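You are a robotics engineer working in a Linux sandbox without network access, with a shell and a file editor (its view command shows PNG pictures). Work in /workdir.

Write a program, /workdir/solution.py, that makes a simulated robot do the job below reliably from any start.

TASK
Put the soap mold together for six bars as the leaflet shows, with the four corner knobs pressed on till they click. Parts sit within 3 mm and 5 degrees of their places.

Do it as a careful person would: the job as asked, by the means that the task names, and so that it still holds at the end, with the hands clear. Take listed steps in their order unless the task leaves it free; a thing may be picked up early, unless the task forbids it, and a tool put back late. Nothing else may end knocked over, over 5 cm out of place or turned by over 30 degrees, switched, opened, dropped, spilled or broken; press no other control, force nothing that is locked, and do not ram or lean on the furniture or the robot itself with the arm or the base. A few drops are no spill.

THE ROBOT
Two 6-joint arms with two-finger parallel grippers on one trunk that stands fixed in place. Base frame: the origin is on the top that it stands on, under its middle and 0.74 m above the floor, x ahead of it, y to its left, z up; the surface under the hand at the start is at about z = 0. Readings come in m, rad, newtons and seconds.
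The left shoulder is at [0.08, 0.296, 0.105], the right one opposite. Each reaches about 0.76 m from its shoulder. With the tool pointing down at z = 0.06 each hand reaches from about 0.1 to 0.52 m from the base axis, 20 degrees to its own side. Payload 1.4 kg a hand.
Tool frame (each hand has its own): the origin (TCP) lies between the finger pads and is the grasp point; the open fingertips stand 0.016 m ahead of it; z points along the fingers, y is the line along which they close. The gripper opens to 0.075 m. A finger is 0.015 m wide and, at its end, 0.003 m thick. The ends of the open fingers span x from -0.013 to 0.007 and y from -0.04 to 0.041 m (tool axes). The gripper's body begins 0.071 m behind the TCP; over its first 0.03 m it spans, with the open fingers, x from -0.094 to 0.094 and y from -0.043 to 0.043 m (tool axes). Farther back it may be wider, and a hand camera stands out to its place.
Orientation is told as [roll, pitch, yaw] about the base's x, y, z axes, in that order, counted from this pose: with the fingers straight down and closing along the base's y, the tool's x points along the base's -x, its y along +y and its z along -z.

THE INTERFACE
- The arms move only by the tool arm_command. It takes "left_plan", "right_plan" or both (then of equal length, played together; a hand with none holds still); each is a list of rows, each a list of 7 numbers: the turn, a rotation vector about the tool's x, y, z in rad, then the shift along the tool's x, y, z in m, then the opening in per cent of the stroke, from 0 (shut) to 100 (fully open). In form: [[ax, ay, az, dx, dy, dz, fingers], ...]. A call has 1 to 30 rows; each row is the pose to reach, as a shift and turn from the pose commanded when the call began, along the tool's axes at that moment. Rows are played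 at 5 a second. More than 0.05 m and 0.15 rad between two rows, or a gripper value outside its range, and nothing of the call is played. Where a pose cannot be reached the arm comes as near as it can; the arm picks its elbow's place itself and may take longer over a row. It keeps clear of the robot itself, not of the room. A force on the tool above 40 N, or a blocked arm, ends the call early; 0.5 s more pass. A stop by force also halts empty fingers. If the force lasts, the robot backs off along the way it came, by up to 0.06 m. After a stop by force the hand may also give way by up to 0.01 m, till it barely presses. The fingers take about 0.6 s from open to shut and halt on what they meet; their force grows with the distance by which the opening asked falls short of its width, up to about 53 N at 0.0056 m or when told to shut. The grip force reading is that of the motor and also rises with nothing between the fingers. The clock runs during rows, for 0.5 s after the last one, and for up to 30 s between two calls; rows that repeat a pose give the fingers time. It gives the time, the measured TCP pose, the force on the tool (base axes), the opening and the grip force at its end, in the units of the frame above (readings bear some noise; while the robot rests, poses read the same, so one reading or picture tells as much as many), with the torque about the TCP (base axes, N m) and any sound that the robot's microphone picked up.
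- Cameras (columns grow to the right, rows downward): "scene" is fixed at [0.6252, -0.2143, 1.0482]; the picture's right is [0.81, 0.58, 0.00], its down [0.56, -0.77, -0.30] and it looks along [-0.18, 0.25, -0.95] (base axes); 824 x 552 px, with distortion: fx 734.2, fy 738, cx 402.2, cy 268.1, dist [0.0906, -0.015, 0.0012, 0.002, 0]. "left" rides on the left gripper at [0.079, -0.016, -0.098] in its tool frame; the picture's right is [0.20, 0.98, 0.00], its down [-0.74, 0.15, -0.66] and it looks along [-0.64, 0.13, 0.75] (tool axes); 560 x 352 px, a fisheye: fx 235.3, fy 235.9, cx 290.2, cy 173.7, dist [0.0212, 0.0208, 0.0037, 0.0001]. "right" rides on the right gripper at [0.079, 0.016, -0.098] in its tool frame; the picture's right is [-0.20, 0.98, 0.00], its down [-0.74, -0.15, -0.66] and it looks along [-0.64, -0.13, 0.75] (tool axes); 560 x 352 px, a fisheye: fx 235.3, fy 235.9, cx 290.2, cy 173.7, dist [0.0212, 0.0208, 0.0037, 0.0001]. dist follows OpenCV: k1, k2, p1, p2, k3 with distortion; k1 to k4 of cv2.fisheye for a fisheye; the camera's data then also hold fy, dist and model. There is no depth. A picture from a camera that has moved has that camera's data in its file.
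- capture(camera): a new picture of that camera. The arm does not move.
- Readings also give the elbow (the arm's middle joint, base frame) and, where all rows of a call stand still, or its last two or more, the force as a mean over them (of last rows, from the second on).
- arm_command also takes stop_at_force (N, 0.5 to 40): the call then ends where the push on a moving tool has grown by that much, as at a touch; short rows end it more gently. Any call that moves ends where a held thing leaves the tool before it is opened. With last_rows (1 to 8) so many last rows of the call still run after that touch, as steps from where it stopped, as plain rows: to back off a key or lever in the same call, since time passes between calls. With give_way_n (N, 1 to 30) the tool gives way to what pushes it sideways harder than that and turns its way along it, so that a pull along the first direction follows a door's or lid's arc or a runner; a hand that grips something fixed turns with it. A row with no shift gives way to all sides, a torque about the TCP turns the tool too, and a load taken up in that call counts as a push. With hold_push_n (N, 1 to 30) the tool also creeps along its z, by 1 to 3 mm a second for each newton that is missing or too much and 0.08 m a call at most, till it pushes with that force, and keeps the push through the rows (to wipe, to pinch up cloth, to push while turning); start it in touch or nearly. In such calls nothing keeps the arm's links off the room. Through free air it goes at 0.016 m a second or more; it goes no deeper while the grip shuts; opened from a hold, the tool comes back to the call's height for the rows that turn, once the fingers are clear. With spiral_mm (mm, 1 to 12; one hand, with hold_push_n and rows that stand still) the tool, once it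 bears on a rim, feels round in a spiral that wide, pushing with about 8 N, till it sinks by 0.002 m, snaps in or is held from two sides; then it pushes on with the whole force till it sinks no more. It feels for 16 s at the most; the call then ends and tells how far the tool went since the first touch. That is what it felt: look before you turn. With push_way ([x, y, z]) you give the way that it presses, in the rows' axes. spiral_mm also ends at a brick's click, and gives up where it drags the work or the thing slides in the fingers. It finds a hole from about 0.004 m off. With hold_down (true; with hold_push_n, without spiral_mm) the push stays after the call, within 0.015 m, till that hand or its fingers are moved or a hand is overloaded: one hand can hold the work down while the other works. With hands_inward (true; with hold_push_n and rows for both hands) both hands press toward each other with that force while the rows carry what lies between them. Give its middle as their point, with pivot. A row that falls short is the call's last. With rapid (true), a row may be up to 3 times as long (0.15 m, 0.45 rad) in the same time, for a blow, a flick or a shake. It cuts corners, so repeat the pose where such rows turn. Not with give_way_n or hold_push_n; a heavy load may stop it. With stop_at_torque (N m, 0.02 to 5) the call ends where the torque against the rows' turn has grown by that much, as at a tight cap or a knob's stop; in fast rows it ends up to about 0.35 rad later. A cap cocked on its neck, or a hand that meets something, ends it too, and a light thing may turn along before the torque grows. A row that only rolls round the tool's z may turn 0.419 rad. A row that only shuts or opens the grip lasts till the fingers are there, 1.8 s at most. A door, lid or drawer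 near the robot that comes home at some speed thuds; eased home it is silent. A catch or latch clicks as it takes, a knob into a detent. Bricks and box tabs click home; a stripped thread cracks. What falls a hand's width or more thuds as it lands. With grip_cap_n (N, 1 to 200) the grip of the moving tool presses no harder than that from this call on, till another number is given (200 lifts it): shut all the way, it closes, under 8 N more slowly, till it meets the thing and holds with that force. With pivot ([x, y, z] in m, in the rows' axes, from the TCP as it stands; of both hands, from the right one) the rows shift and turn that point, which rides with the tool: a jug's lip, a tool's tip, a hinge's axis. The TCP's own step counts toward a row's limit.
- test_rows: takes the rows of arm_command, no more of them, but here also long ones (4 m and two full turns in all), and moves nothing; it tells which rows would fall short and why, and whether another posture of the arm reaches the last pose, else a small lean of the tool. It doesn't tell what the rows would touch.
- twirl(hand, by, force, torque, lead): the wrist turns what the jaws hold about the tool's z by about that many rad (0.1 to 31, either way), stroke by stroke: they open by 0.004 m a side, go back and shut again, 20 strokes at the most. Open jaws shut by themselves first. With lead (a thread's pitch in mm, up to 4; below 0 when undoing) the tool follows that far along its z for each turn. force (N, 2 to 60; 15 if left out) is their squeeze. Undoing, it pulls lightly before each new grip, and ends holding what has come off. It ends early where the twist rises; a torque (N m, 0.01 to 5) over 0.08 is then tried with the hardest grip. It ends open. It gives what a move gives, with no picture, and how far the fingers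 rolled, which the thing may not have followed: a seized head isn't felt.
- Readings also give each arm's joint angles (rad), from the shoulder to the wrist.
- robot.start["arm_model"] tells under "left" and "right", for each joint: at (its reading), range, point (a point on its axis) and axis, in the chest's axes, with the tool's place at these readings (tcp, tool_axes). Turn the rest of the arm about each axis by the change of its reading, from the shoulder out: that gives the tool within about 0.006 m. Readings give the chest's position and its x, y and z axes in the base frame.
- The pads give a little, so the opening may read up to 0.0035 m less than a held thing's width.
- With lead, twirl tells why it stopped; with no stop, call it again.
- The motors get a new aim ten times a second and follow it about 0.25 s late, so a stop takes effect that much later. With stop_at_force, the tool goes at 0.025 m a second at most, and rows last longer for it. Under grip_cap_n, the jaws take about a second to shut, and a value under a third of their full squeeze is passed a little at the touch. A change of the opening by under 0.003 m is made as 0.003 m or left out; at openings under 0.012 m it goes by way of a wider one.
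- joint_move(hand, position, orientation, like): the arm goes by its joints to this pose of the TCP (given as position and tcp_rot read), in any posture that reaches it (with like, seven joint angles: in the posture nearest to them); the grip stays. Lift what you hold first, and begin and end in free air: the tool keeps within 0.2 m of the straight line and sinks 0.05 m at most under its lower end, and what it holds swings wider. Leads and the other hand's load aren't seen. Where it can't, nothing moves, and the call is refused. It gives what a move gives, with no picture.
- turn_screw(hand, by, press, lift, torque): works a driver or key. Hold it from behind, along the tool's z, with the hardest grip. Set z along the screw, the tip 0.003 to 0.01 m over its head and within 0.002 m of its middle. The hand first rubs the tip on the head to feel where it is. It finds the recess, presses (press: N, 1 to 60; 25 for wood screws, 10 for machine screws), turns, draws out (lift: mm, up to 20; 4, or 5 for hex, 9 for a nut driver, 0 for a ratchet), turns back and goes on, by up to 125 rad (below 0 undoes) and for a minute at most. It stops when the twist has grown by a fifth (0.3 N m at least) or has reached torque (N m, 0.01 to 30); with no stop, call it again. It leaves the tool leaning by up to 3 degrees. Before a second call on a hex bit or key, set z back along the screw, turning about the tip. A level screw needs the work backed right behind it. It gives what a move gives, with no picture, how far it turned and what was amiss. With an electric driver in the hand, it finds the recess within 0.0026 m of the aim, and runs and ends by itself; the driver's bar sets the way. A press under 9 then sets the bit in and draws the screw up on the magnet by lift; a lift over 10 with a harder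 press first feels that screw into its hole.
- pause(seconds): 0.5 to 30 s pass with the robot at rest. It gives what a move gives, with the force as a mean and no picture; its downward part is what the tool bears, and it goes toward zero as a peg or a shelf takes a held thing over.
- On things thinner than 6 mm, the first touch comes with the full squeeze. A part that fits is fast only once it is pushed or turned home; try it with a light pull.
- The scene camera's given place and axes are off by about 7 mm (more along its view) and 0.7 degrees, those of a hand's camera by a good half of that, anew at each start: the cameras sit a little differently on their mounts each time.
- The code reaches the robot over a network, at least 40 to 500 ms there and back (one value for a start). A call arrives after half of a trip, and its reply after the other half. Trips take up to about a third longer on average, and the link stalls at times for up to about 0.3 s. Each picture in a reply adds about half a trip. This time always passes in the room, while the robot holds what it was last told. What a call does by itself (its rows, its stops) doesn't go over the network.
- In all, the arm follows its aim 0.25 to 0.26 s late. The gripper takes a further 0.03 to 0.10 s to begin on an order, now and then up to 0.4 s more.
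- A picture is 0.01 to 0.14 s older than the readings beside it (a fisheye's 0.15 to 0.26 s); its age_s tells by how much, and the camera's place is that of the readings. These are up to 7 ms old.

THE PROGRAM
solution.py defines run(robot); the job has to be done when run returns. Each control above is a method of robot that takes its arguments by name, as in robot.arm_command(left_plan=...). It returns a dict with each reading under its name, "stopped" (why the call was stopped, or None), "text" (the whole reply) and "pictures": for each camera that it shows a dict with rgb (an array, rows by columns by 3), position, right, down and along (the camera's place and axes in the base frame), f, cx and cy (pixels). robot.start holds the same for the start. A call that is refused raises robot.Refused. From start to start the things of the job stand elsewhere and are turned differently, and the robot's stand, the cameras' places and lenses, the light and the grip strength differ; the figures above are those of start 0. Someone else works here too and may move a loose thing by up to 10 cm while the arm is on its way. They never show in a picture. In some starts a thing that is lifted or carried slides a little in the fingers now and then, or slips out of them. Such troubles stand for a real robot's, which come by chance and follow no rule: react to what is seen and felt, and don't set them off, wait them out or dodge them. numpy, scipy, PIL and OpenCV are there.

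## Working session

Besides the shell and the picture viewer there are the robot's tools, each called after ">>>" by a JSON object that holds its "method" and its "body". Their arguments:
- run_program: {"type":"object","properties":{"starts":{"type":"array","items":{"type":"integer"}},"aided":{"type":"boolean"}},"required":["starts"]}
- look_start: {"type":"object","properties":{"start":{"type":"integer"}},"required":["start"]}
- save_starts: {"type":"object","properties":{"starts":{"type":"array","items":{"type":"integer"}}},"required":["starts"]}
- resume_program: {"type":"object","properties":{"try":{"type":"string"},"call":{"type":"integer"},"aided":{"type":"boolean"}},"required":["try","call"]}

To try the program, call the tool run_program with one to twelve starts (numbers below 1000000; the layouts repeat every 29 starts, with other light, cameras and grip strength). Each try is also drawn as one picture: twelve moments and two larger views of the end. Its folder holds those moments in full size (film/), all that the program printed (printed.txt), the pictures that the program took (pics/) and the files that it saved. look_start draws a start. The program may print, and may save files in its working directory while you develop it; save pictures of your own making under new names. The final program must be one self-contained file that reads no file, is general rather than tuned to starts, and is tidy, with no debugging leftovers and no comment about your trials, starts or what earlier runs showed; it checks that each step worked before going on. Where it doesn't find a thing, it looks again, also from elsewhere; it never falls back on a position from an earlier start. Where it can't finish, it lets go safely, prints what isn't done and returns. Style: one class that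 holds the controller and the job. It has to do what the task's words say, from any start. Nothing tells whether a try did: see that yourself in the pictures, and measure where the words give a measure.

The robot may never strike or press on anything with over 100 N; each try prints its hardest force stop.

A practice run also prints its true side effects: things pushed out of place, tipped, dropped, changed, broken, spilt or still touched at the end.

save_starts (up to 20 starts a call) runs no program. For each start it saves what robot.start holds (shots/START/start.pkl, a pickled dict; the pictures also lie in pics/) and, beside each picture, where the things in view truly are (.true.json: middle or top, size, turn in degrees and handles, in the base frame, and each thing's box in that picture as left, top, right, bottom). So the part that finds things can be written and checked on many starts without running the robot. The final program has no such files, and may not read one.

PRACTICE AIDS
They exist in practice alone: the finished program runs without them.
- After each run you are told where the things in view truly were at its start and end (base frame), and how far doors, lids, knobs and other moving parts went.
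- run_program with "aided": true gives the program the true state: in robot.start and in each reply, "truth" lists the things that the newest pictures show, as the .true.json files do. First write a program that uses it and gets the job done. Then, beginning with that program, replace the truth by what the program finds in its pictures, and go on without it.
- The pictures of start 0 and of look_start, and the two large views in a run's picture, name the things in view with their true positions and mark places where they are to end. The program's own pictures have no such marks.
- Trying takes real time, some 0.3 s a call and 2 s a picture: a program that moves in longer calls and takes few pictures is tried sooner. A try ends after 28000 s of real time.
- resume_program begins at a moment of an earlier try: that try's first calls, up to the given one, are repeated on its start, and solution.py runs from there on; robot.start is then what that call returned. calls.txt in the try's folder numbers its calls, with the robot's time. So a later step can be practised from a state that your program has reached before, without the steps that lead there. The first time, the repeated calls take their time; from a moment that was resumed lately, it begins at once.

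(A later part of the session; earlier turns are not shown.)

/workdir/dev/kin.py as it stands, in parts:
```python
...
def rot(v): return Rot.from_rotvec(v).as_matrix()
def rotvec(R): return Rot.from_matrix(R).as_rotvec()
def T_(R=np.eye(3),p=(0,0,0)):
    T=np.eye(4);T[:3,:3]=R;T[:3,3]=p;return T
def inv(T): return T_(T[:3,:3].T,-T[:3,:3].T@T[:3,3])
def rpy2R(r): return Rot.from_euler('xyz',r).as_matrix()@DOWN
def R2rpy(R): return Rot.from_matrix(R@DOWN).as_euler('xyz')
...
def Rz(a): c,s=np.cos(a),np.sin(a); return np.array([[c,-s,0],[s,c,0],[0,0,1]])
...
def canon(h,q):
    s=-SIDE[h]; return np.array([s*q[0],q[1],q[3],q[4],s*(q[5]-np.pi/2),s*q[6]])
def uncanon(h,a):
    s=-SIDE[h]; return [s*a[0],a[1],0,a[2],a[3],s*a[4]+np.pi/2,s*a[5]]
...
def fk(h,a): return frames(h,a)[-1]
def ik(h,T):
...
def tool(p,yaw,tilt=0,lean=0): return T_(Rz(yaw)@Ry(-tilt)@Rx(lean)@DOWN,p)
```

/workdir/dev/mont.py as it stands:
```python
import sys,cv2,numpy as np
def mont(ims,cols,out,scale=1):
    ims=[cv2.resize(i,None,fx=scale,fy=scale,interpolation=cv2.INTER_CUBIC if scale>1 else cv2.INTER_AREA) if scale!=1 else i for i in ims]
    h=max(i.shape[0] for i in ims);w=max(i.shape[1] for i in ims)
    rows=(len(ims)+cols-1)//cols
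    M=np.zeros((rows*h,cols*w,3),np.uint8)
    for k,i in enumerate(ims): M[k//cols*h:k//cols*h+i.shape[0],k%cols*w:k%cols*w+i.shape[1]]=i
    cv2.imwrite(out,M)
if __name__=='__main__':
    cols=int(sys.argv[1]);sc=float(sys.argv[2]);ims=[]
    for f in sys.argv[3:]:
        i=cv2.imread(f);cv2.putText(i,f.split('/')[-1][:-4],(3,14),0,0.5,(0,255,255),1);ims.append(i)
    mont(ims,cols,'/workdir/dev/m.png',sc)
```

View /workdir/dev/m.png

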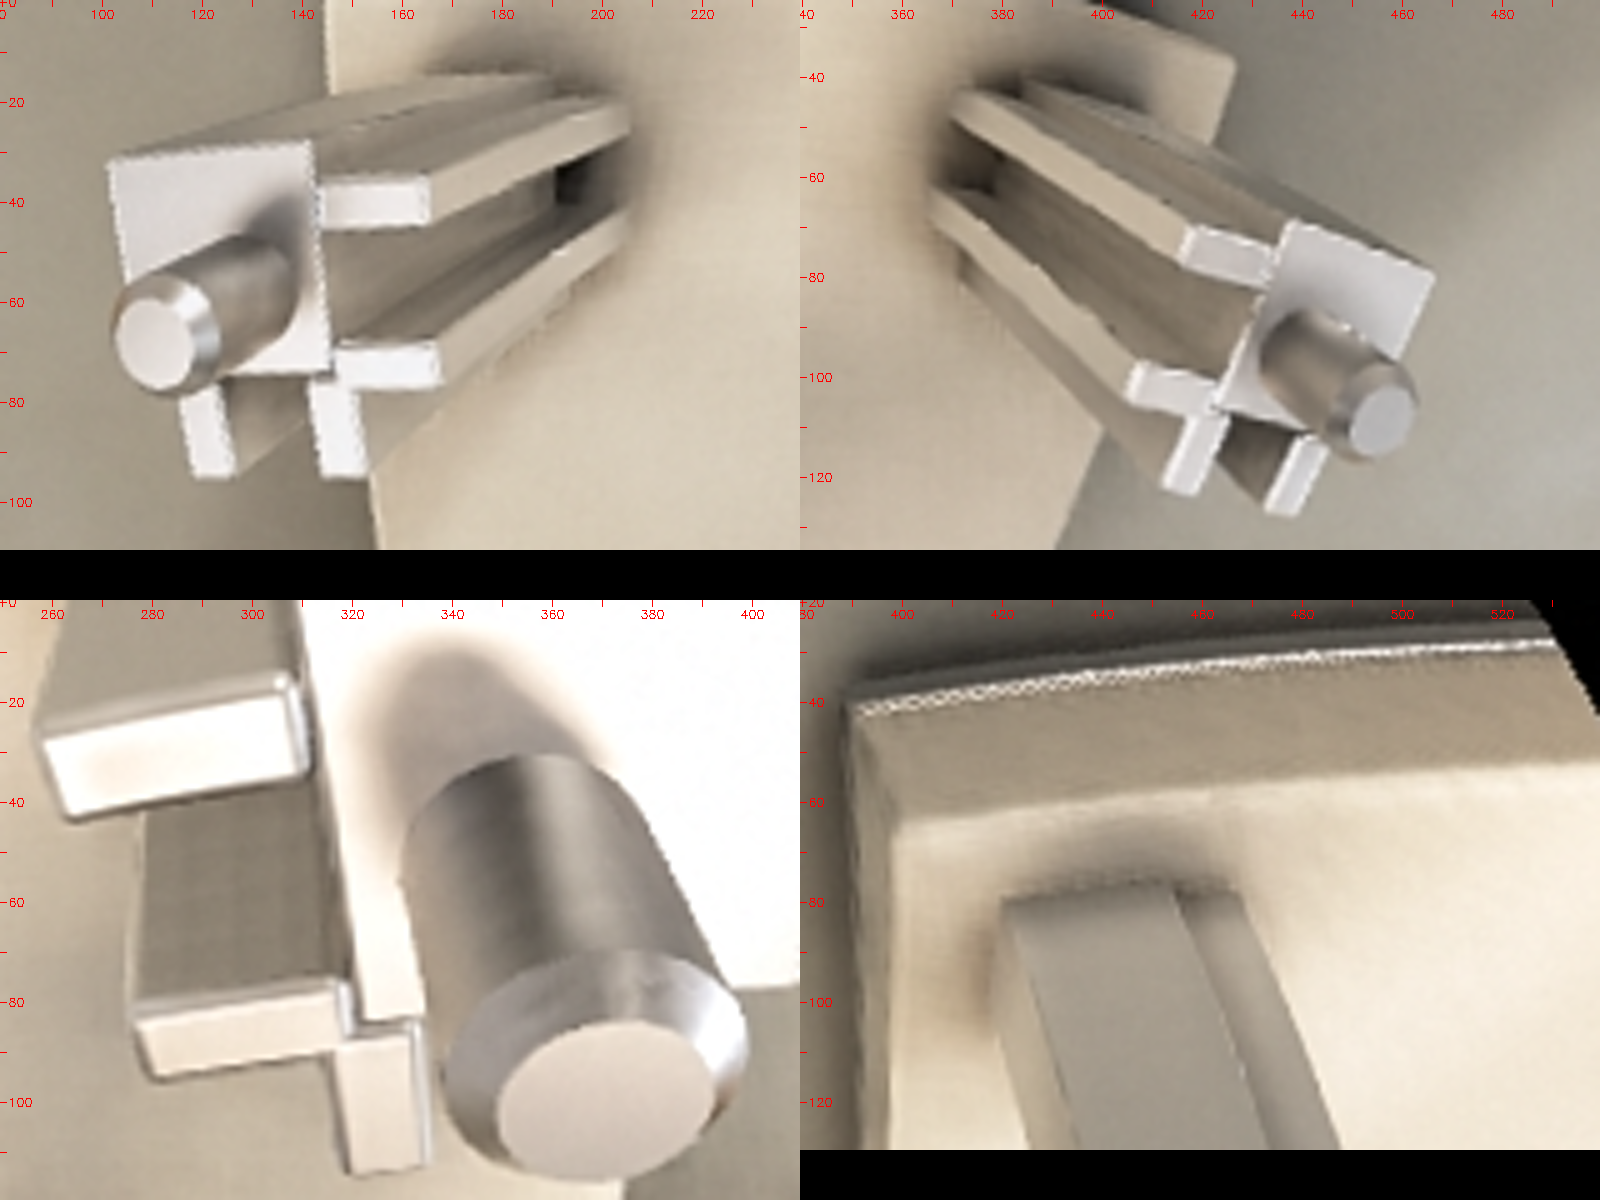

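```bash
cd /workdir; cat > dev/geo1.py <<'EOF'
import sys; sys.path.insert(0,'/workdir/dev')
from kin import *
import pickle, cv2, json
from scipy.optimize import least_squares
np.set_printoptions(precision=4,suppress=True,linewidth=160)
def proj(c,P):
    r=np.hypot(P[:,0],P[:,1])+1e-12;t=np.arctan2(r,P[:,2]);k=c['dist'];t2=t*t
    s=t*(1+t2*(k[0]+t2*(k[1]+t2*(k[2]+t2*k[3]))))/r
    return np.c_[c['f']*s*P[:,0]+c['cx'],c['fy']*s*P[:,1]+c['cy']]
def camT(c): return T_(np.array([c['right'],c['down'],c['along']]).T,c['position'])
def ap(T,P): return P@T[:3,:3].T+T[:3,3]
c=json.load(open('runs/005_start22/pics/053_left.json'));print(c)
B=T_(Rz(np.radians(20)),(0.331,0.217,0))
T0=inv(camT(c))@B
def pts(x):
    a,ci,co,sl,ft,fl,zt,zb,zp=x; b=a-34
    L=[]
    def P(sy,u,v,z,px): L.append((-(a+u),sy*(b+v),z,*px))
    P(-1,co,co,zt,(101.5,31));P(-1,co,-ci,zt,(142,27.5));P(-1,-ci,-ci,zt,(146,74.5))
    P(-1,sl+ft,-ci-fl,zt,(165,34));P(-1,sl,-ci-fl,zt,(165.5,44.5));P(-1,-sl,-ci-fl,zt,(167,67.5));P(-1,-sl-ft,-ci-fl,zt,(167.5,77))
    P(-1,-ci-fl,sl+ft,zt,(118,95));P(-1,-ci-fl,sl,zt,(126.5,95));P(-1,-ci-fl,-sl,zt,(144,95.5));P(-1,-ci-fl,-sl-ft,zt,(153,95))
    P(-1,sl+ft,-ci-fl,zb,(204.5,19));P(-1,sl,-ci-fl,zb,(205,26));P(-1,-sl,-ci-fl,zb,(205,41));P(-1,0,0,zp,(110.5,68.5))
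    P(1,co,co,zt,(466.5,79));P(1,co,-ci,zt,(437.5,68));P(1,-ci,-ci,zt,(422.5,106))
    P(1,sl+ft,-ci-fl,zt,(418,69.5));P(1,sl,-ci-fl,zt,(415,77.5));P(1,-sl,-ci-fl,zt,(407,96.5));P(1,-sl-ft,-ci-fl,zt,(404.5,104.5))
    P(1,-ci-fl,sl+ft,zt,(438.5,127.5));P(1,-ci-fl,sl,zt,(432.5,126.5));P(1,-ci-fl,-sl,zt,(418,123.5));P(1,-ci-fl,-sl-ft,zt,(412,122.5))
    P(1,sl+ft,-ci-fl,zb,(371.5,41.5));P(1,sl,-ci-fl,zb,(369.5,47.5));P(1,-sl,-ci-fl,zb,(365.5,62));P(1,0,0,zp,(456,109.5))
    L.append((-110,76,zb,426,36))
    return np.array(L)
def res(v):
    L=pts(np.r_[90,v[6:13],83]);T=T0@T_(rot(v[:3]),v[3:6])
    return (proj(c,ap(T,L[:,:3]/1000))-L[:,3:]).ravel()
s=least_squares(res,np.r_[np.zeros(6),6,9,4,3,7,73,23]);print(s.x,np.abs(s.fun).max(),s.fun.std())
T=T0@T_(rot(s.x[:3]),s.x[3:6]);E=inv(camT(c))@B@inv(T);print(np.degrees(rotvec(E[:3,:3])),E[:3,3])
EOF
python3 dev/geo1.py
```

```text
{'position': [0.2349, 0.1639, 0.1481], 'right': [-0.525, 0.8511, -0.0021], 'down': [0.6383, 0.3953, 0.6605], 'along': [0.563, 0.3454, -0.7508], 'f': 235.3, 'cx': 290.2, 'cy': 173.7, 'fy': 235.9, 'dist': [0.0212, 0.0208, 0.0037, 0.0001], 'model': 'fisheye', 'age_s': 0.189}
[-0.0629 -0.0141  0.0557  0.0014 -0.0104  0.0037  5.879   9.8107  3.8894  3.3739  7.8079 71.4362 21.8955] 2.3752734762409773 0.5355018077774873
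[0.0668 0.6636 4.8346] [ 0.0072 -0.0005  0.0031]
```

```bash
cd /workdir; cat > dev/vis0.py <<'EOF'
import sys; sys.path.insert(0,'/workdir/dev')
from kin import *
import pickle, cv2, json
from scipy.optimize import least_squares
np.set_printoptions(precision=4,suppress=True,linewidth=170)
def ap(T,P): return P@T[:3,:3].T+T[:3,3]
def dT(v): return T_(rot(v[:3]),v[3:6])
class Pic:
    def __init__(s,c):
        s.c=c;s.T=T_(np.array([c['right'],c['down'],c['along']]).T,c['position'])
        u,_,v=np.linalg.svd(s.T[:3,:3]);s.T[:3,:3]=u@v
        s.rgb=c['rgb'];s.im=cv2.GaussianBlur(s.rgb.astype(np.float32),(0,0),0.6)
        s.h,s.w=s.rgb.shape[:2]
    def proj(s,P):
        c=s.c;k=c['dist']
        if c['model']=='fisheye':
            r=np.hypot(P[...,0],P[...,1])+1e-12;t=np.arctan2(r,P[...,2]);t2=t*t
            q=t*(1+t2*(k[0]+t2*(k[1]+t2*(k[2]+t2*k[3]))))/r
            x,y=q*P[...,0],q*P[...,1]
        else:
            a,b=P[...,0]/P[...,2],P[...,1]/P[...,2];r2=a*a+b*b;q=1+r2*(k[0]+r2*(k[1]+r2*k[4]))
            x=a*q+2*k[2]*a*b+k[3]*(r2+2*a*a);y=b*q+k[2]*(r2+2*b*b)+2*k[3]*a*b
        return np.stack([c['f']*x+c['cx'],c['fy']*y+c['cy']],-1)
    def ray(s,uv):
        c=s.c;K=np.array([[c['f'],0,c['cx']],[0,c['fy'],c['cy']],[0,0,1]]);uv=np.asarray(uv,float).reshape(-1,1,2)
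        p=(cv2.fisheye.undistortPoints(uv,K,np.array(c['dist'],float)) if c['model']=='fisheye' else cv2.undistortPoints(uv,K,np.array(c['dist'],float)))[:,0]
        r=np.c_[p,np.ones(len(p))];return r/np.linalg.norm(r,axis=1)[:,None]
def load(f):
    c=json.load(open(f+'.json'));c['rgb']=cv2.imread(f+'.png')[:,:,::-1];return Pic(c)
class Shape:
    def __init__(s): s.E=[];s.B=[]
    def edge(s,a,b,n1,n2,n): s.E.append((np.array(a,float),np.array(b,float),np.array(n1,float),np.array(n2,float),n))
    def box(s,lo,hi,n=(4,4,4),bottom=False,edges=True):
        lo,hi=np.minimum(lo,hi),np.maximum(lo,hi);s.B.append((lo,hi));I=np.eye(3)
        if not edges: return
        for ax in range(3):
            i,j=[k for k in range(3) if k!=ax]
            for si in(-1,1):
                for sj in(-1,1):
                    if not bottom and ((i==2 and si<0) or (j==2 and sj<0)): continue
                    a=lo.astype(float).copy();a[i]=hi[i] if si>0 else lo[i];a[j]=hi[j] if sj>0 else lo[j];b=a.copy();b[ax]=hi[ax]
                    s.edge(a,b,I[i]*si,I[j]*sj,n[ax])
    def plate(s,out,t,ns):
        out=np.array(out,float);n=len(out);Ns=[]
        for k in range(n):
            d=out[(k+1)%n]-out[k];d/=np.linalg.norm(d);Ns.append(np.array([d[1],0,-d[0]]))
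        for k in range(n):
            a,b=out[k],out[(k+1)%n]
            for sy in(-1,1): s.edge((a[0],sy*t/2,a[1]),(b[0],sy*t/2,b[1]),(0,sy,0),Ns[k],ns[k])
            s.edge((a[0],-t/2,a[1]),(a[0],t/2,a[1]),Ns[k-1],Ns[k],1)
    def done(s):
        P=[];D=[];N1=[];N2=[];ID=[]
        for k,(a,b,n1,n2,n) in enumerate(s.E):
            for f in (np.arange(n)+.5)/n: P.append(a+(b-a)*f);D.append((b-a)/np.linalg.norm(b-a));N1.append(n1);N2.append(n2);ID.append(k)
        s.P=np.array(P)/1000;s.D,s.N1,s.N2,s.ID=map(np.array,(D,N1,N2,ID));s.B=np.array(s.B,float)/1000;return s
    def hidden(s,P,eye):
        lo,hi=s.B[:,0]+2e-4,s.B[:,1]-2e-4;d=(eye-P)[:,None]+1e-12
        t0=(lo-P[:,None])/d;t1=(hi-P[:,None])/d
        a=np.minimum(t0,t1).max(2);b=np.maximum(t0,t1).min(2)
        return ((a<b)&(b>0)&(a<1)).any(1)
    def vis(s,T):
        eye=inv(T)[:3,3];v=eye-s.P
        return (((v*s.N1).sum(1)>0)|((v*s.N2).sum(1)>0))&~s.hidden(s.P,eye)
def base(x):
    a,ci,co,sl,ft,fl,zt,zb,zm,L,W,b=x;s=Shape()
    s.box((-L,-W,zm),(L,W,zb),(60,40,4))
    for sx in(-1,1):
        for sy in(-1,1):
            m=np.array([sx,sy,1]);o=np.array([a,b,0])
            s.box((o+(-ci,-ci,zb))*m,(o+(co,co,zt))*m,(5,5,10))
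            for k in(-1,1):
                s.box((o+(-ci-fl,k*sl,zb))*m,(o+(-ci,k*(sl+ft),zt))*m,(2,1,10))
                s.box((o+(k*sl,-ci-fl,zb))*m,(o+(k*(sl+ft),-ci,zt))*m,(1,2,10))
            s.box((o+(-3.5,-3.5,zt))*m,(o+(3.5,3.5,83))*m,edges=False)
    return s.done()
def match(pic,sh,T,R,thr=2.0,mask=None):
    v=sh.vis(T);P=ap(T,sh.P);u=pic.proj(P);t=pic.proj(P+1e-4*sh.D@T[:3,:3].T)-u
    l=np.linalg.norm(t,axis=1);t/=l[:,None]+1e-12;n=np.c_[-t[:,1],t[:,0]]
    v&=(u[:,0]>3)&(u[:,0]<pic.w-4)&(u[:,1]>2)&(u[:,1]<pic.h-3)&(P[:,2]>0)
    if pic.c['model']=='fisheye': v&=np.hypot(u[:,0]-pic.c['cx'],u[:,1]-pic.c['cy'])<272
    i=np.flatnonzero(v)
    if mask is not None: i=i[~mask[u[i,1].astype(int),u[i,0].astype(int)]]
    if not len(i): return i,u[i],n[i],np.zeros(0)
    ks=np.arange(-R-1,R+1.01,0.5);pr=0
    for o in(-1,0,1):
        q=(u[i,None]+o*t[i,None]+ks[None,:,None]*n[i,None]).astype(np.float32)
        pr=pr+cv2.remap(pic.im,q[...,0],q[...,1],cv2.INTER_CUBIC,borderMode=cv2.BORDER_REPLICATE)/3
    g=np.sqrt(((pr[:,2:]-pr[:,:-2])**2).mean(2));ks=ks[2:-2]
    c=g[:,1:-1];pk=(c>g[:,:-2])&(c>=g[:,2:])&(c>thr)
    sc=np.where(pk,np.sqrt(c)*np.exp(-0.5*(ks/(R*0.6))**2),0);j=sc.argmax(1);r=np.arange(len(i));good=sc[r,j]>0
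    a,b,d=g[r,j],g[r,j+1],g[r,j+2];off=ks[j]+0.25*(a-d)/(a-2*b+d-1e-9)
    return i[good],(u[i]+off[:,None]*n[i])[good],n[i][good],np.minimum(b[good]/10,1)
def refine(pic,sh,T,Rs=(6,5,4,3,3,2,2),mask=None):
    for R in Rs:
        i,u,n,w=match(pic,sh,T,R,mask=mask)
        f=lambda v:np.r_[((pic.proj(ap(T@dT(v),sh.P[i]))-u)*n).sum(1)*w,v[:3]*10,v[3:]*100]
        T=T@dT(least_squares(f,np.zeros(6),loss='cauchy',f_scale=R/4,x_scale=[1,1,1,.1,.1,.1]).x)
    return T
def draw(pic,items,s=3,crop=None):
    im=cv2.resize(np.ascontiguousarray(pic.rgb[:,:,::-1]),None,fx=s,fy=s,interpolation=cv2.INTER_CUBIC)
    for sh,T in items:
        P=ap(T,sh.P[sh.vis(T)]);P=P[P[:,2]>0]
        for u in pic.proj(P): cv2.circle(im,(int((u[0]+.5)*s),int((u[1]+.5)*s)),1,(0,0,255),-1)
    return im
def darkmask(pic):
    m=(pic.im.max(2)<62).astype(np.uint8);m[:130]=0
    return cv2.dilate(m,np.ones((9,9),np.uint8))>0
EOF
cat > dev/geo2.py <<'EOF'
from vis0 import *
from mont import mont
import glob
x0=np.array([90,6,10,4,3,8,72,22,3,110,76,56.]);sh=base(x0)
def search(pic,sh,T,mask,rng=np.random.default_rng(0),N=24):
    best=[]
    for k in range(N):
        Tk=dT(np.r_[rng.normal(size=3)*0.025,rng.normal(size=3)*0.003]*(k>0))@T
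        Tk=refine(pic,sh,Tk,(12,8,5,3,2),mask)
        i,u,n,w=match(pic,sh,Tk,2,mask=mask);r=((pic.proj(ap(Tk,sh.P[i]))-u)*n).sum(1)
        best.append(((w*np.exp(-r*r/0.5)).sum(),k,Tk))
    best.sort(key=lambda b:-b[0]);return best[0][2],[int(b[0]) for b in best[:4]]
out={};ims=[]
for run,B,names in (('005_start22',T_(Rz(np.radians(20)),(0.331,0.217,0)),['036','039','043','046','050','053','057','062','067','021','024']),('004_start2',T_(Rz(np.radians(-1)),(0.32,0.205,0)),['011','013','015','017','019','022','024','026','028'])):
    for nme in names:
        pic=load(f'/workdir/runs/{run}/pics/{nme}_left');m=darkmask(pic)
        T0=inv(pic.T)@B
        if run[:3]=='005': T0=T_(Rz(-np.radians(4.5)))@T0
        T,sc=search(pic,sh,T0,m,N=12)
        E=inv(pic.T)@B@inv(T);out[run,nme]=T
        print(run,nme,sc,np.degrees(rotvec(E[:3,:3])),E[:3,3]*1000,flush=True)
        ims.append(draw(pic,[(sh,T)],1))
pickle.dump(out,open('/workdir/dev/poses.pkl','wb'))
mont(ims,4,'/workdir/dev/m.png',0.8)
EOF
cd dev; time python3 geo2.py
```

```text
005_start22 036 [161, 161, 142, 139] [ 2.7912  4.3919 10.3511] [-10.4788  10.9112  -1.0994]
005_start22 039 [288, 192, 112, 109] [1.8353 0.1579 4.5115] [10.351   1.3225  1.9951]
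005_start22 043 [247, 137, 128, 122] [1.1666 0.0626 4.8015] [ 8.9426 -0.2481  1.7879]
005_start22 046 [166, 147, 145, 130] [-0.1439  3.1735  5.3273] [-4.558   0.0814  4.0701]
005_start22 050 [239, 238, 198, 170] [-1.136 -0.306  4.649] [ 9.5934 -2.8425  2.721 ]
005_start22 053 [165, 164, 164, 161] [-0.7763  4.3977  7.9374] [-7.6362 -3.523   2.2649]
005_start22 057 [223, 156, 136, 132] [ 2.4559 -0.6414  3.6545] [10.7371  1.99    1.4877]
005_start22 062 [262, 260, 164, 159] [-0.07   -0.0165  5.8113] [14.6561 -2.5628  7.3337]
005_start22 067 [128, 128, 94, 76] [ 1.2812 -0.3885  5.4693] [15.0688 -2.4992  4.5967]
005_start22 021 [403, 402, 401, 400] [ 1.6379 -2.1629  1.1896] [8.9444 2.9528 5.0935]
005_start22 024 [424, 423, 423, 423] [ 1.7547 -1.9344  1.1192] [9.8412 2.144  3.929 ]
004_start2 011 [241, 240, 105, 97] [1.3878 2.6114 1.0321] [-1.653   2.8235 -4.6971]
004_start2 013 [239, 208, 208, 160] [1.09   3.1874 0.9218] [-3.6444  7.711  -5.0204]
004_start2 015 [337, 336, 290, 223] [0.9892 3.2425 1.0968] [-3.3822  6.8084 -5.4928]
004_start2 017 [341, 341, 341, 341] [1.078  2.9967 0.6103] [-5.3936  7.6345 -7.1413]
004_start2 019 [325, 308, 260, 228] [1.4767 2.7088 0.515 ] [-3.6888  7.0985 -6.4811]
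004_start2 022 [279, 200, 181, 174] [3.8376 4.2779 1.6937] [-7.9644 14.6036 -6.1338]
004_start2 024 [222, 180, 164, 161] [ 3.7574  0.3181 -1.0977] [  3.6491   7.8922 -10.653 ]
004_start2 026 [230, 229, 229, 224] [ 2.9746 -0.2599 -1.1978] [ 4.138   6.1874 -8.4246]
004_start2 028 [187, 186, 186, 133] [1.3041 2.5107 1.4375] [-2.5496  3.164  -5.3109]
real	0m16.788s
user	0m16.628s
sys	0m0.125s
```

View /workdir/dev/m.png

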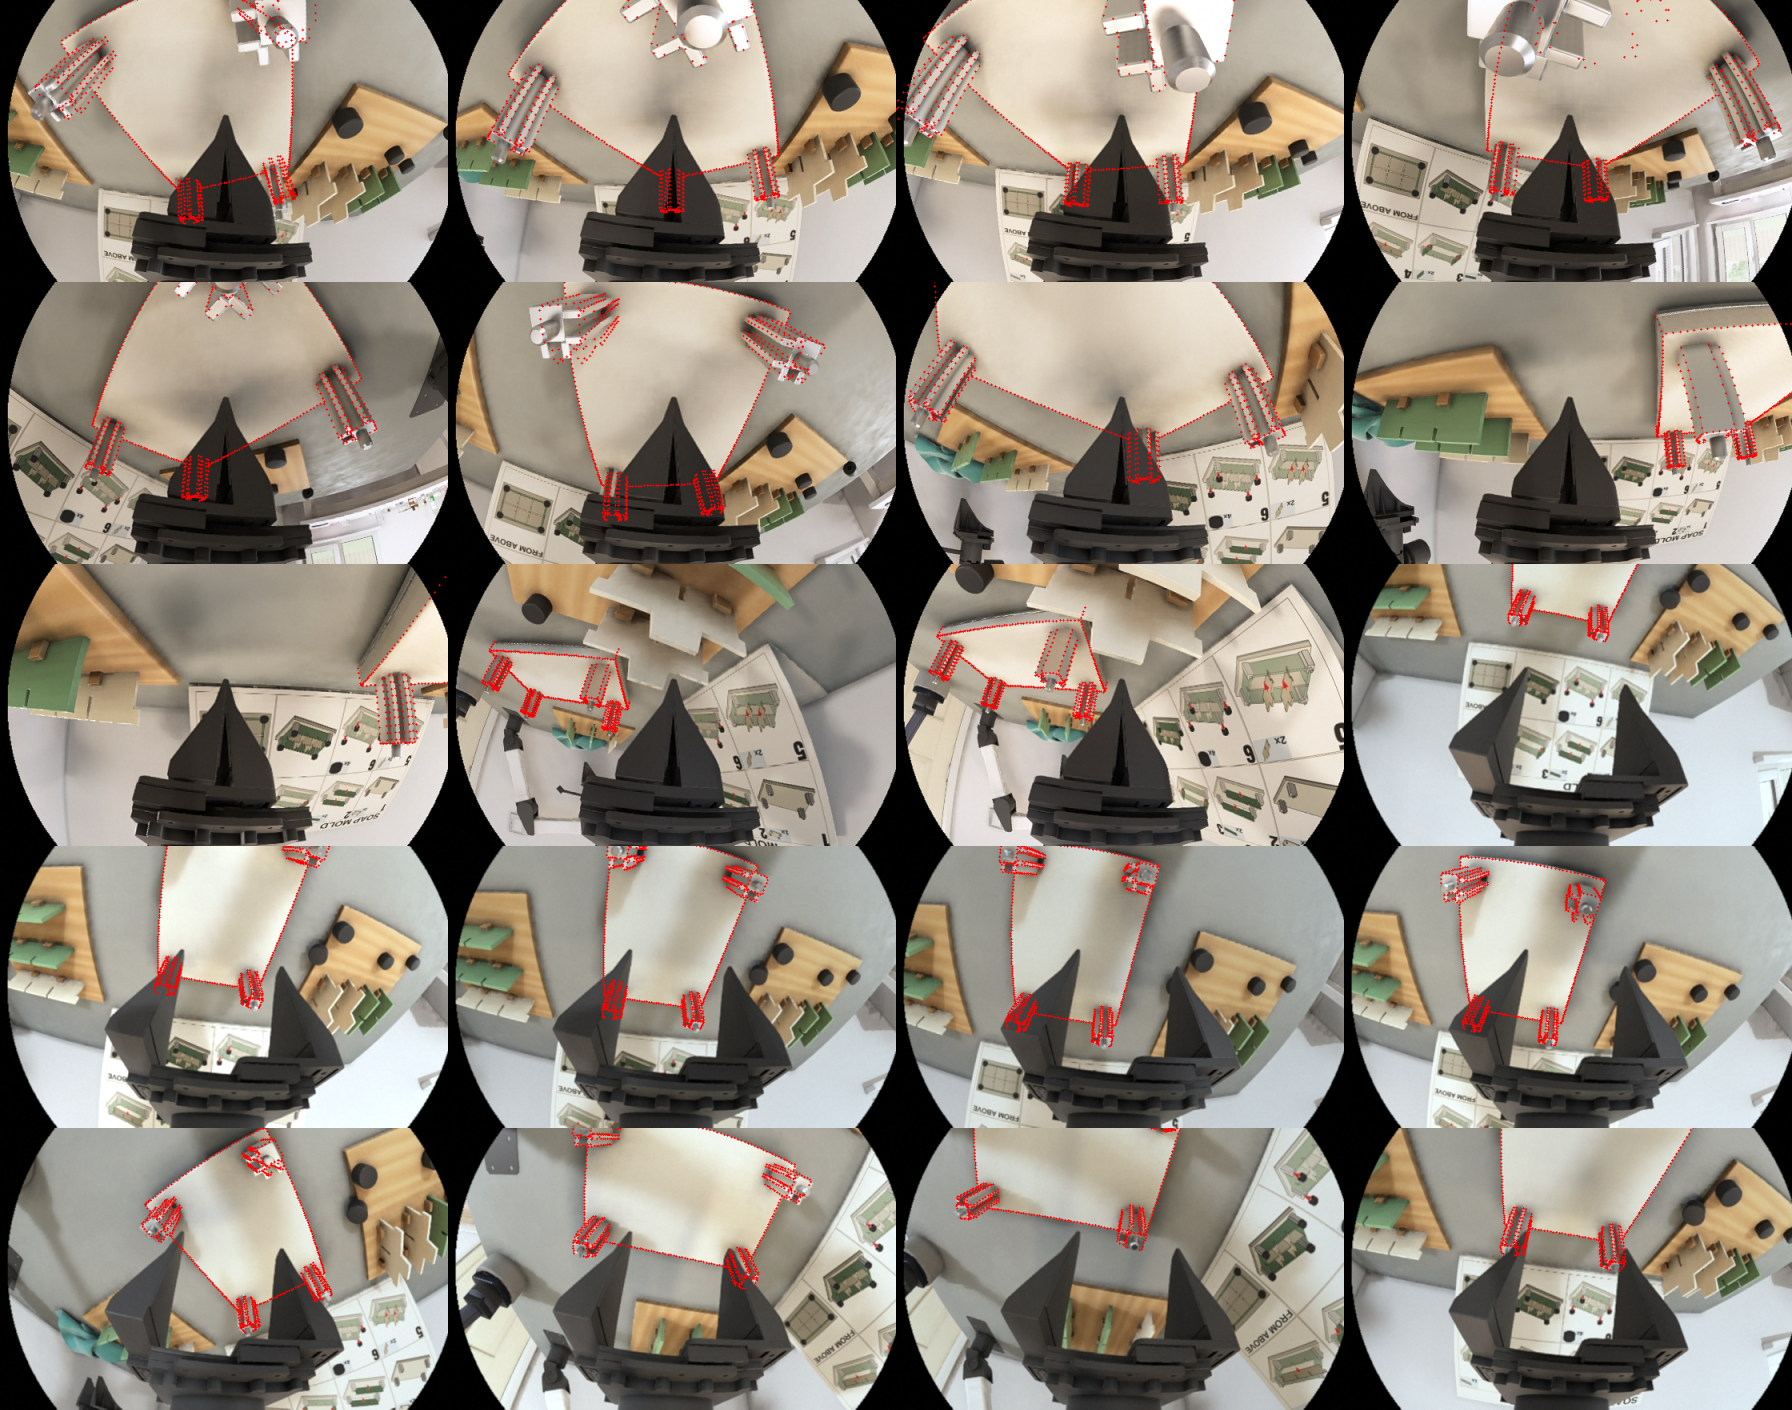

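```bash
cd /workdir; cat > dev/geo3.py <<'EOF'
from vis0 import *
x0=np.array([90,6,10,4,3,8,72,22,3,110,76,56.]);sh=base(x0)
out=pickle.load(open('poses.pkl','rb'))
Bs={'005_start22':T_(Rz(np.radians(20)),(0.331,0.217,0)),'004_start2':T_(Rz(np.radians(-1)),(0.32,0.205,0))}
pics={k:load(f'/workdir/runs/{k[0]}/pics/{k[1]}_left') for k in out};ms={k:darkmask(p) for k,p in pics.items()}
def score(pic,T,m):
    i,u,n,w=match(pic,sh,T,2,mask=m);r=((pic.proj(ap(T,sh.P[i]))-u)*n).sum(1);return (w*np.exp(-r*r/0.5)).sum()
Es={k:inv(pics[k].T)@Bs[k[0]]@inv(T) for k,T in out.items()}
for k in out:
    c=[out[k]]+[refine(pics[k],sh,inv(E)@inv(pics[k].T)@Bs[k[0]],(8,6,4,3,2),ms[k]) for kk,E in Es.items() if kk[0]==k[0]]
    s=[score(pics[k],T,ms[k]) for T in c];out[k]=c[int(np.argmax(s))]
x=x0.copy();K=list(out);free=[0,1,2,3,4,5,6,7,9,10,11]
for it in range(3):
    sh=base(x);dP=[(base(x+np.eye(12)[j]*0.01).P-sh.P)/0.01 for j in free]
    M={k:match(pics[k],sh,out[k],2,mask=ms[k]) for k in K}
    def f(v):
        P=sh.P+sum(a*b for a,b in zip(v,dP));r=[]
        for j,k in enumerate(K):
            i,u,n,w=M[k];r.append(((pics[k].proj(ap(out[k]@dT(v[11+6*j:17+6*j]*[1,1,1,.1,.1,.1]/100),P[i]))-u)*n).sum(1)*w)
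        return np.r_[np.concatenate(r),(x[0]+v[0]-90)*1000,(x[7]+v[7]-22)*1000]
    s=least_squares(f,np.zeros(11+6*len(K)),loss='cauchy',f_scale=0.4,max_nfev=15);v=s.x
    x[free]+=v[:11]
    for j,k in enumerate(K): out[k]=out[k]@dT(v[11+6*j:17+6*j]*[1,1,1,.1,.1,.1]/100)
    print('a,ci,co,sl,ft,fl,zt,zb,zm,L,W,b',x,np.median(np.abs(s.fun)))
for k in K:
    E=inv(pics[k].T)@Bs[k[0]]@inv(out[k]);print(k,int(score(pics[k],out[k],ms[k])),np.degrees(rotvec(E[:3,:3])).round(2),(E[:3,3]*1000).round(1))
pickle.dump(out,open('poses.pkl','wb'))
EOF
cd dev; time python3 geo3.py
```

```text
a,ci,co,sl,ft,fl,zt,zb,zm,L,W,b [ 90.       6.0096   9.9684   3.7913   3.5029   7.7594  72.412   22.       3.     110.0038  75.9027  56.0345] 0.2152228644057938
a,ci,co,sl,ft,fl,zt,zb,zm,L,W,b [ 90.       6.0155   9.9688   3.7767   3.5478   7.7206  72.5367  22.       3.     110.0176  75.9132  56.0366] 0.20649970954817576
a,ci,co,sl,ft,fl,zt,zb,zm,L,W,b [ 90.       6.0269   9.9691   3.7755   3.5528   7.7011  72.5976  22.       3.     110.0235  75.9197  56.0288] 0.20324409266480714
('005_start22', '036') 291 [1.2  0.21 4.79] [8.2 1.5 1.3]
('005_start22', '039') 314 [1.93 0.1  4.5 ] [10.5  1.7  2. ]
('005_start22', '043') 265 [1.39 0.04 4.87] [9.  0.4 1.7]
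('005_start22', '046') 311 [-0.69 -0.1   4.92] [10.2 -1.6  4.6]
('005_start22', '050') 264 [-1.21 -0.27  4.68] [ 9.5 -3.1  2.7]
('005_start22', '053') 287 [-0.01  0.36  4.65] [7.9 0.3 2.1]
('005_start22', '057') 259 [ 2.64 -0.66  3.71] [10.7  2.5  1.4]
('005_start22', '062') 271 [-0.26 -0.06  5.75] [14.7 -2.6  7.2]
('005_start22', '067') 135 [1.6  0.12 5.17] [13.3 -1.   5.1]
('005_start22', '021') 416 [ 1.76 -2.16  1.3 ] [9.  4.  4.9]
('005_start22', '024') 450 [ 1.95 -1.89  1.18] [9.7 3.3 3.6]
('004_start2', '011') 250 [1.56 2.77 1.09] [-2.5  3.7 -4.4]
('004_start2', '013') 263 [1.03 3.11 0.87] [-3.2  7.5 -5.1]
('004_start2', '015') 366 [1.02 3.2  1.01] [-3.1  7.  -5.5]
('004_start2', '017') 368 [1.03 3.03 0.6 ] [-5.5  7.5 -7.3]
('004_start2', '019') 347 [1.55 2.8  0.52] [-4.   7.4 -6.8]
('004_start2', '022') 423 [2.37 2.44 0.19] [ 1.1  7.7 -7.6]
('004_start2', '024') 351 [ 2.87  0.73 -1.4 ] [  2.1   4.5 -11.5]
('004_start2', '026') 255 [ 3.13  0.12 -1.11] [ 2.8  7.  -9.2]
('004_start2', '028') 199 [1.39 2.55 1.42] [-2.7  3.5 -4.8]
real	0m21.190s
user	0m26.988s
sys	0m0.236s
```

```bash
cd /workdir; cat > dev/cal1.py <<'EOF'
from vis0 import *
out=pickle.load(open('poses.pkl','rb'))
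Bs={'005_start22':T_(Rz(np.radians(20)),(0.331,0.217,0)),'004_start2':T_(Rz(np.radians(-1)),(0.32,0.205,0))}
for run in Bs:
    log=pickle.load(open(f'/workdir/runs/{run}/log.pkl','rb'));D=[]
    for k,T in out.items():
        if k[0]!=run: continue
        pic=load(f'/workdir/runs/{k[0]}/pics/{k[1]}_left')
        c=min([l[3] for l in log if 'left' in l[3]['pictures']],key=lambda c:np.abs(c['pictures']['left']['position']-pic.T[:3,3]).sum())
        a=canon('left',c['left_joint angles']);D.append((k[1],a,pic.T,T))
    def f(v,show=False):
        r=[]
        for n,a,C,T in D:
            Ct=fk('left',a+v[:6])@inv(fk('left',a))@C@dT(v[6:12]);E=inv(Ct)@Bs[run]@T_(Rz(v[14]),(v[12],v[13],v[15]))@inv(T)
            e=np.r_[np.degrees(rotvec(E[:3,:3])),E[:3,3]*1000];r.append(e/[.2,.2,.2,1,1,1])
            if show: print(n,e.round(2),a.round(2))
        return np.r_[np.concatenate(r),v[:6]/0.05,v[6:9]/0.005,v[9:12]/0.003,v[12:14]/0.0004,v[14]/0.005,v[15]/0.001]
    s=least_squares(f,np.zeros(16));f(s.x,True);print(np.degrees(s.x[:6]),np.degrees(s.x[6:9]),s.x[9:]*1000)
EOF
cd dev; time python3 cal1.py
```

```text
Traceback (most recent call last):
  File "/workdir/dev/cal1.py", line 10, in <module>
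    a=canon('left',c['left_joint angles']);D.append((k[1],a,pic.T,T))
                   ~^^^^^^^^^^^^^^^^^^^^^
KeyError: 'left_joint angles'

real	0m0.377s
user	0m0.537s
sys	0m0.025s
```

```bash
cd /workdir/dev; python3 - <<'EOF'
import pickle
log=pickle.load(open('/workdir/runs/005_start22/log.pkl','rb'))
print({k:v for k,v in log[0][3].items() if k not in('pictures','truth')})
EOF
sed -i "s/c=min(\[l\[3\] for l in log if 'left' in l\[3\]\['pictures'\]\],key=.*/c=None/; s/a=canon('left',c\['left_joint angles'\])/a=ik('left',pic.T@inv(MOUNT))/" cal1.py
sed -i "1a MOUNT=T_(np.array([[0.2025,0.9793,0],[-0.7388,0.1528,-0.6564],[-0.6428,0.1329,0.7544]]).T,(0.0786,-0.0165,-0.098))" cal1.py; python3 cal1.py
```

```text
{'stopped': None, 'text': 'taken', 'taken': ''}
036 [-0.01  0.01  0.03 -2.14 -0.33 -0.47] [-0.27 -0.01  2.12  0.87 -0.05 -0.27]
039 [ 0.18  0.12  0.02  0.14 -0.96 -0.14] [-0.33 -0.1   2.24  0.66 -0.02 -0.04]
043 [ 0.14 -0.05  0.08 -1.57 -1.43 -0.57] [-0.28 -0.14  2.28  0.64 -0.1  -0.25]
046 [ 0.05  0.07 -0.21 -1.   -0.57  0.45] [-0.42  0.02  2.12  0.8  -0.32 -1.  ]
050 [ 0.1  -0.17 -0.13 -1.86 -0.92 -1.46] [-0.29  0.02  2.09  0.98 -0.17 -1.25]
053 [-0.32 -0.1  -0.22 -2.27  0.25 -0.27] [-0.27  0.13  1.99  1.02 -0.   -0.62]
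057 [ 0.13 -0.16  0.06  0.58 -0.35 -0.63] [-0.27  0.09  2.03  0.71  0.14  0.4 ]
062 [-0.42  0.06  0.54  3.73 -2.71  2.18] [-0.89  0.09  2.05  0.58 -0.33 -0.65]
067 [0.7  0.21 0.13 2.76 0.63 0.83] [-0.63  0.33  1.84  0.33 -0.29 -0.37]
021 [-0.36  0.09 -0.02  0.96  3.45  0.93] [0.37 0.54 1.21 1.39 0.43 1.59]
024 [-0.13  0.25 -0.02  1.18  2.73 -0.42] [0.22 0.48 1.34 1.35 0.52 1.62]
[-0.6889  1.0367 -1.4481  2.4745 -1.7283  3.1416] [0.1247 0.6931 0.5201] [ 4.7197 -1.9146  3.7052 -0.825   0.8435 -7.6975 -0.0431]
011 [ 0.38 -0.    0.06  0.29 -0.48 -0.1 ] [-0.29 -0.04  1.57  1.19 -0.11 -0.27]
013 [-0.09  0.1  -0.05  0.13  1.82 -0.06] [-0.29  0.21  1.58  1.35 -0.   -0.29]
015 [-0.01  0.16  0.07  0.38  0.62  0.21] [-0.32  0.11  1.72  1.31 -0.   -0.32]
017 [-0.52  0.13 -0.16 -2.65 -0.2  -0.51] [-0.13  0.21  1.69  1.41  0.02 -0.13]
019 [ 0.06 -0.09 -0.26 -1.32 -0.82  0.63] [-0.15 -0.04  1.93  1.27  0.01 -0.15]
022 [-0.12  0.23 -0.01  1.39 -1.05  1.43] [-0.49  0.01  1.88  1.26  0.01  0.29]
024 [-0.16  0.12 -0.2   0.06 -2.07 -1.03] [-0.55  0.13  1.74  1.26  0.    1.01]
026 [ 0.13 -0.38  0.18  1.46  3.12 -1.01] [-0.52  0.46  1.31  1.36  0.    1.05]
028 [ 0.32 -0.28  0.36  0.31 -0.76 -0.42] [-0.32  0.03  1.85  0.94 -0.1  -0.31]
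[-0.0624  2.1822 -2.1277  2.3476 -1.9406 -1.4753] [-0.0409  0.0187 -0.0043] [ 0.3086  1.596  -7.6366 -0.4893  0.1279  1.6973 -0.1954]
```

```bash
cd /workdir; cat > dev/ex3.py <<'EOF'
import pickle, os, sys, time
def run(robot):
    np.set_printoptions(precision=4,suppress=True,linewidth=160)
    d=np.radians;log=[]
    h='right'
    def pose(r): return T_(rpy2R(r[h+'_tcp_rot']),r[h+'_position'])
    st={}
    def jm(T):
        a=ik(h,T);r=robot.joint_move(hand=h,position=T[:3,3].tolist(),orientation=R2rpy(T[:3,:3]).tolist(),like=[float(x) for x in uncanon(h,a)])
        st['c']=T;log.append(('jm',T,r));return r
    def to(Ts,tag,g=100,**k):
        rows=[]
        for T in Ts:
            D=inv(st['c'])@T;rows.append([*map(float,rotvec(D[:3,:3])),*map(float,D[:3,3]),g])
        r=robot.arm_command(**{h+'_plan':rows},**k);st['c']=Ts[-1];log.append((tag,Ts[-1],r));return r
    T0=tool((0.47,-0.2,0.13),d(20),d(25));jm(T0)
    r=robot.pause(seconds=2);log.append(('pause',T0,r))
    to([T0],'same')
    a0=ik(h,T0)
    for j in range(6):
        for k in [1,2,3,4,6,8,10,8,6,4,2,0,-2,-4,-6,-8,-6,-4,-2,0]:
            a=a0.copy();a[j]+=k*0.003;to([fk(h,a)],f'j{j}')
    for k in list(range(1,9))+list(range(7,-1,-1)):
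        to([T_(p=(0,0,-0.006*k))@T0],'z')
    r=robot.pause(seconds=3);log.append(('pause',T0,r))
    # camera against the table
    T=tool((0.62,-0.25,0.10),d(5),d(70));jm(T)
    r=to([T_(p=(0,0,-0.004*k))@T for k in range(1,23)],'cam',stop_at_force=12);print(r['text'])
    c=robot.capture(camera='scene')
    pickle.dump(log,open('log.pkl','wb'))
EOF
cat dev/kin.py dev/ex3.py > solution.py
```

```text
(no output)
```

>>> {"method": "run_program", "body": {"starts": [30]}}

```text
start 30: the program ran to its end; ended at 129 s after 143 calls; force stops 0; side effects: none; picture: runs/006_start30/film.png
truly, at the start (base frame, m): soap mold base middle [0.506, 0.084, 0.042], turned -62.0 degrees; long mold wall middle [0.765, 0.02, 0.035], turned -3.0 degrees; short mold wall middle [0.153, 0.138, 0.035], turned 90.0 degrees; cross divider middle [0.257, 0.138, 0.045], turned 90.0 degrees; long mold wall middle [0.768, 0.09, 0.035], turned -3.0 degrees; short mold wall middle [0.205, 0.138, 0.035], turned 90.0 degrees; cross divider middle [0.309, 0.138, 0.045], turned 90.0 degrees; long divider middle [0.772, 0.16, 0.035], turned -3.0 degrees; corner knob middle [0.165, 0.222, 0.015], turned 2.0 degrees; corner knob middle [0.153, -0.011, 0.019], turned -68.0 degrees; corner knob middle [0.337, 0.031, 0.019], turned -60.0 degrees; corner knob middle [0.191, 0.05, 0.019], turned -138.0 degrees; soap mold leaflet middle [0.472, 0.345, 0.133], turned 0.0 degrees; parts board middle [0.225, 0.093, 0.012], turned 0.0 degrees; parts board middle [0.768, 0.085, 0.012], turned -3.0 degrees
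truly, at the end (base frame, m): soap mold base middle [0.506, 0.084, 0.042], turned -62.0 degrees; long mold wall middle [0.765, 0.02, 0.035], turned -3.0 degrees; short mold wall middle [0.153, 0.138, 0.035], turned 90.0 degrees; cross divider middle [0.257, 0.138, 0.045], turned 90.0 degrees; long mold wall middle [0.768, 0.09, 0.035], turned -3.0 degrees; short mold wall middle [0.205, 0.138, 0.035], turned 90.0 degrees; cross divider middle [0.309, 0.138, 0.045], turned 90.0 degrees; long divider middle [0.772, 0.16, 0.035], turned -3.0 degrees; corner knob middle [0.165, 0.222, 0.015], turned 2.0 degrees; corner knob middle [0.153, -0.011, 0.019], turned -68.0 degrees; corner knob middle [0.337, 0.031, 0.019], turned -60.0 degrees; corner knob middle [0.191, 0.05, 0.019], turned -138.0 degrees; soap mold leaflet middle [0.472, 0.345, 0.133], turned 0.0 degrees; parts board middle [0.225, 0.093, 0.012], turned 0.0 degrees; parts board middle [0.768, 0.085, 0.012], turned -3.0 degrees
clock: 128.3
left_position: [0.3893, 0.22, 0.1289]
left_tcp_rot: [-0.003, 0.01, 0.002]
left_force: [-0.1, 0.0, -0.5]
left_moment: [0.01, -0.02, 0.02]
left_finger_gap: 0.075
left_grip_force: 0.1
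left_joint angles: [0.208, 0.442, 0.0, 1.272, 1.438, 1.566, 0.209]
left_elbow: [0.19, 0.2731, 0.3441]
right_position: [0.6207, -0.2497, 0.0571]
right_tcp_rot: [-0.005, -1.222, 0.096]
right_force: [0.0, 0.5, 1.3]
right_moment: [-0.06, 0.41, -0.08]
right_finger_gap: 0.075
right_grip_force: 0.1
right_joint angles: [0.089, 0.524, 0.0, 1.941, -0.545, 1.571, -0.002]
right_elbow: [0.211, -0.2861, 0.334]
right joints allow a turn about the tool's z of: [2.094, -2.094]
chest position: [0.0001, 0.0, 0.1048]
chest axes: [[1.0, 0.0, 0.0], [0.0, 1.0, 0.0], [0.0, 0.0, 1.0]]
stopped in row 15 (right hand): the force on the tool changed by as much as was asked; the commanded pose now lies on the row's line, as far along as the tool got
```

```bash
cd /workdir/dev; python3 - <<'EOF'
from vis0 import *
log=pickle.load(open('/workdir/runs/006_start30/log.pkl','rb'))
h='right';a0=ik(h,log[0][1])
import collections
D=collections.OrderedDict()
for tag,T,r in log:
    a=ik(h,T);m=canon(h,r[h+'_joint angles'])
    D.setdefault(tag,[]).append((a,m,T,r))
for tag,l in D.items():
    if tag[0]=='j' and tag!='jm':
        j=int(tag[1]);print(tag,'cmd',' '.join('%4d'%round((x[0]-a0)[j]*1000) for x in l));print('   got',' '.join('%4d'%round((x[1]-a0)[j]*1000) for x in l), 'end',((l[-1][1]-a0)*1000).round())
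    else:
        for a,m,T,r in l: print(tag,r['clock'],((m-a)*1000).round(),((np.array(r[h+'_position'])-T[:3,3])*1000).round(1),r[h+'_force'])
EOF
```

```text
jm 1.0 [-1.  8. -5.  1.  1. -1.] [ 0.8  0.1 -2.1] [4.6, 1.8, 2.8]
jm 124.7 [ 4. -5. -6. -0. -0. -3.] [1.  2.7 4.2] [2.9, 0.3, 1.3]
pause 3.6 [-1. 10. -5.  1.  1. -1.] [ 0.8 -0.2 -2.2] [2.0, -0.3, 0.1]
pause 123.3 [-1.  1.  5. -6. -1. -1.] [ 0.2  0.2 -1.9] [-0.8, -0.1, -0.6]
same 4.4 [-1. 10. -5.  1.  1. -1.] [ 0.7 -0.2 -2.2] [1.7, 0.2, 1.2]
j0 cmd    3    6    9   12   18   24   30   24   18   12    6    0   -6  -12  -18  -24  -18  -12   -6    0
   got    3    5    5    8   15   20   31   27   22   15    8    3   -8  -11  -18  -23  -20  -16   -8   -2 end [-2.  1.  0.  5. -1. -1.]
j1 cmd    3    6    9   12   18   24   30   24   18   12    6    0   -6  -12  -18  -24  -18  -12   -6    0
   got    1    1    1    6    8   17   22   22   22   18   11    8   -3   -3   -6  -18  -18  -20  -17  -10 end [ -1. -10.   9.  -2.  -3.   1.]
j2 cmd    3    6    9   12   18   24   30   24   18   12    6    0   -6  -12  -18  -24  -18  -12   -6    0
   got   12   11   19   23   23   28   33   33   19   21   16    4   -2   -3  -16  -17  -10   -5   -5    4 end [ 1. -3.  4. -2. -1.  1.]
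j3 cmd    3    6    9   12   18   24   30   24   18   12    6    0   -6  -12  -18  -24  -18  -12   -6    0
   got   -2    1    1   14   12   19   29   29   15   17    8    8  -11   -9  -18  -26  -26  -19  -16  -13 end [  1.  -3.   7. -13.  -1.   1.]
j4 cmd    3    6    9   12   18   24   30   24   18   12    6    0   -6  -12  -18  -24  -18  -12   -6    0
   got   -1   -1   10    8   15   15   24   22   17   22   10    4   -6   -4  -13  -13  -13  -11   -8   -4 end [ 1. -3.  5. -4. -4. -1.]
j5 cmd    3    6    9   12   18   24   30   24   18   12    6    0   -6  -12  -18  -24  -18  -12   -6    0
   got    2    2    2    6    9   25   25   25   21   16    8    6   -3  -10  -12  -19  -17  -12   -8   -3 end [ 1. -3.  7. -2. -3. -3.]
z 107.0 [ 1. -2. -6.  6. -1. -3.] [-0.3  0.5  2.5] [0.1, 0.0, 1.9]
z 107.8 [ 1. -2. -5.  8. -1. -3.] [-0.6  0.5  2.1] [0.9, -0.7, 1.1]
z 108.7 [ 1. -3. -5.  7. -1. -3.] [-0.9  0.4  1.9] [1.6, -0.1, 0.9]
z 109.5 [ 1. -4. -2.  6. -1. -3.] [-1.3  0.4  1.7] [1.0, -0.3, 1.5]
z 110.4 [ 1. -5. -4.  9. -1. -3.] [-1.2  0.3  2.4] [1.2, 0.1, 1.4]
z 111.2 [-1. -6. -4. 11. -3. -3.] [-0.8 -0.6  3.6] [0.1, 0.6, 2.1]
z 112.0 [ 1. -6. -8. 11. -1. -3.] [-0.8  0.2  4.1] [-0.4, -0.1, 0.4]
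z 112.9 [ 1. -9.  0.  8. -1. -3.] [-1.7  0.1  3.3] [1.3, 0.8, 1.5]
z 113.7 [ 1. -4.  3.  1. -1. -3.] [-0.8  0.4  1. ] [-2.6, -0.3, -0.4]
z 114.5 [ 3. -2.  6. -3. -1. -1.] [-0.7  1.  -0.5] [-1.7, -0.9, -0.7]
z 115.4 [ 3. -0.  3. -2. -1. -1.] [-0.5  0.9 -0.6] [-2.5, -0.3, -1.2]
z 116.2 [ 1.  1.  5. -5. -1. -1.] [-0.5  0.5 -1.8] [-0.3, 0.6, -0.6]
z 117.1 [ 1.  2.  6. -5. -1. -1.] [-0.6  0.6 -2.4] [-0.4, -0.9, -1.2]
z 117.9 [ 1.  2.  7. -5. -1. -1.] [-0.7  0.4 -2.8] [-1.8, -1.0, -1.9]
z 118.8 [ 1.  2.  7. -8. -1. -1.] [ 0.2  0.6 -2.5] [-0.7, -0.3, -0.6]
z 119.6 [-1.  1.  7. -6. -1. -1.] [ 0.1  0.2 -2.1] [-2.3, -0.8, -1.8]
cam 128.3 [  -1. -112.  -40.  152.   -2.   -3.] [ 0.7  0.3 45.1] [0.0, 0.5, 1.3]
```

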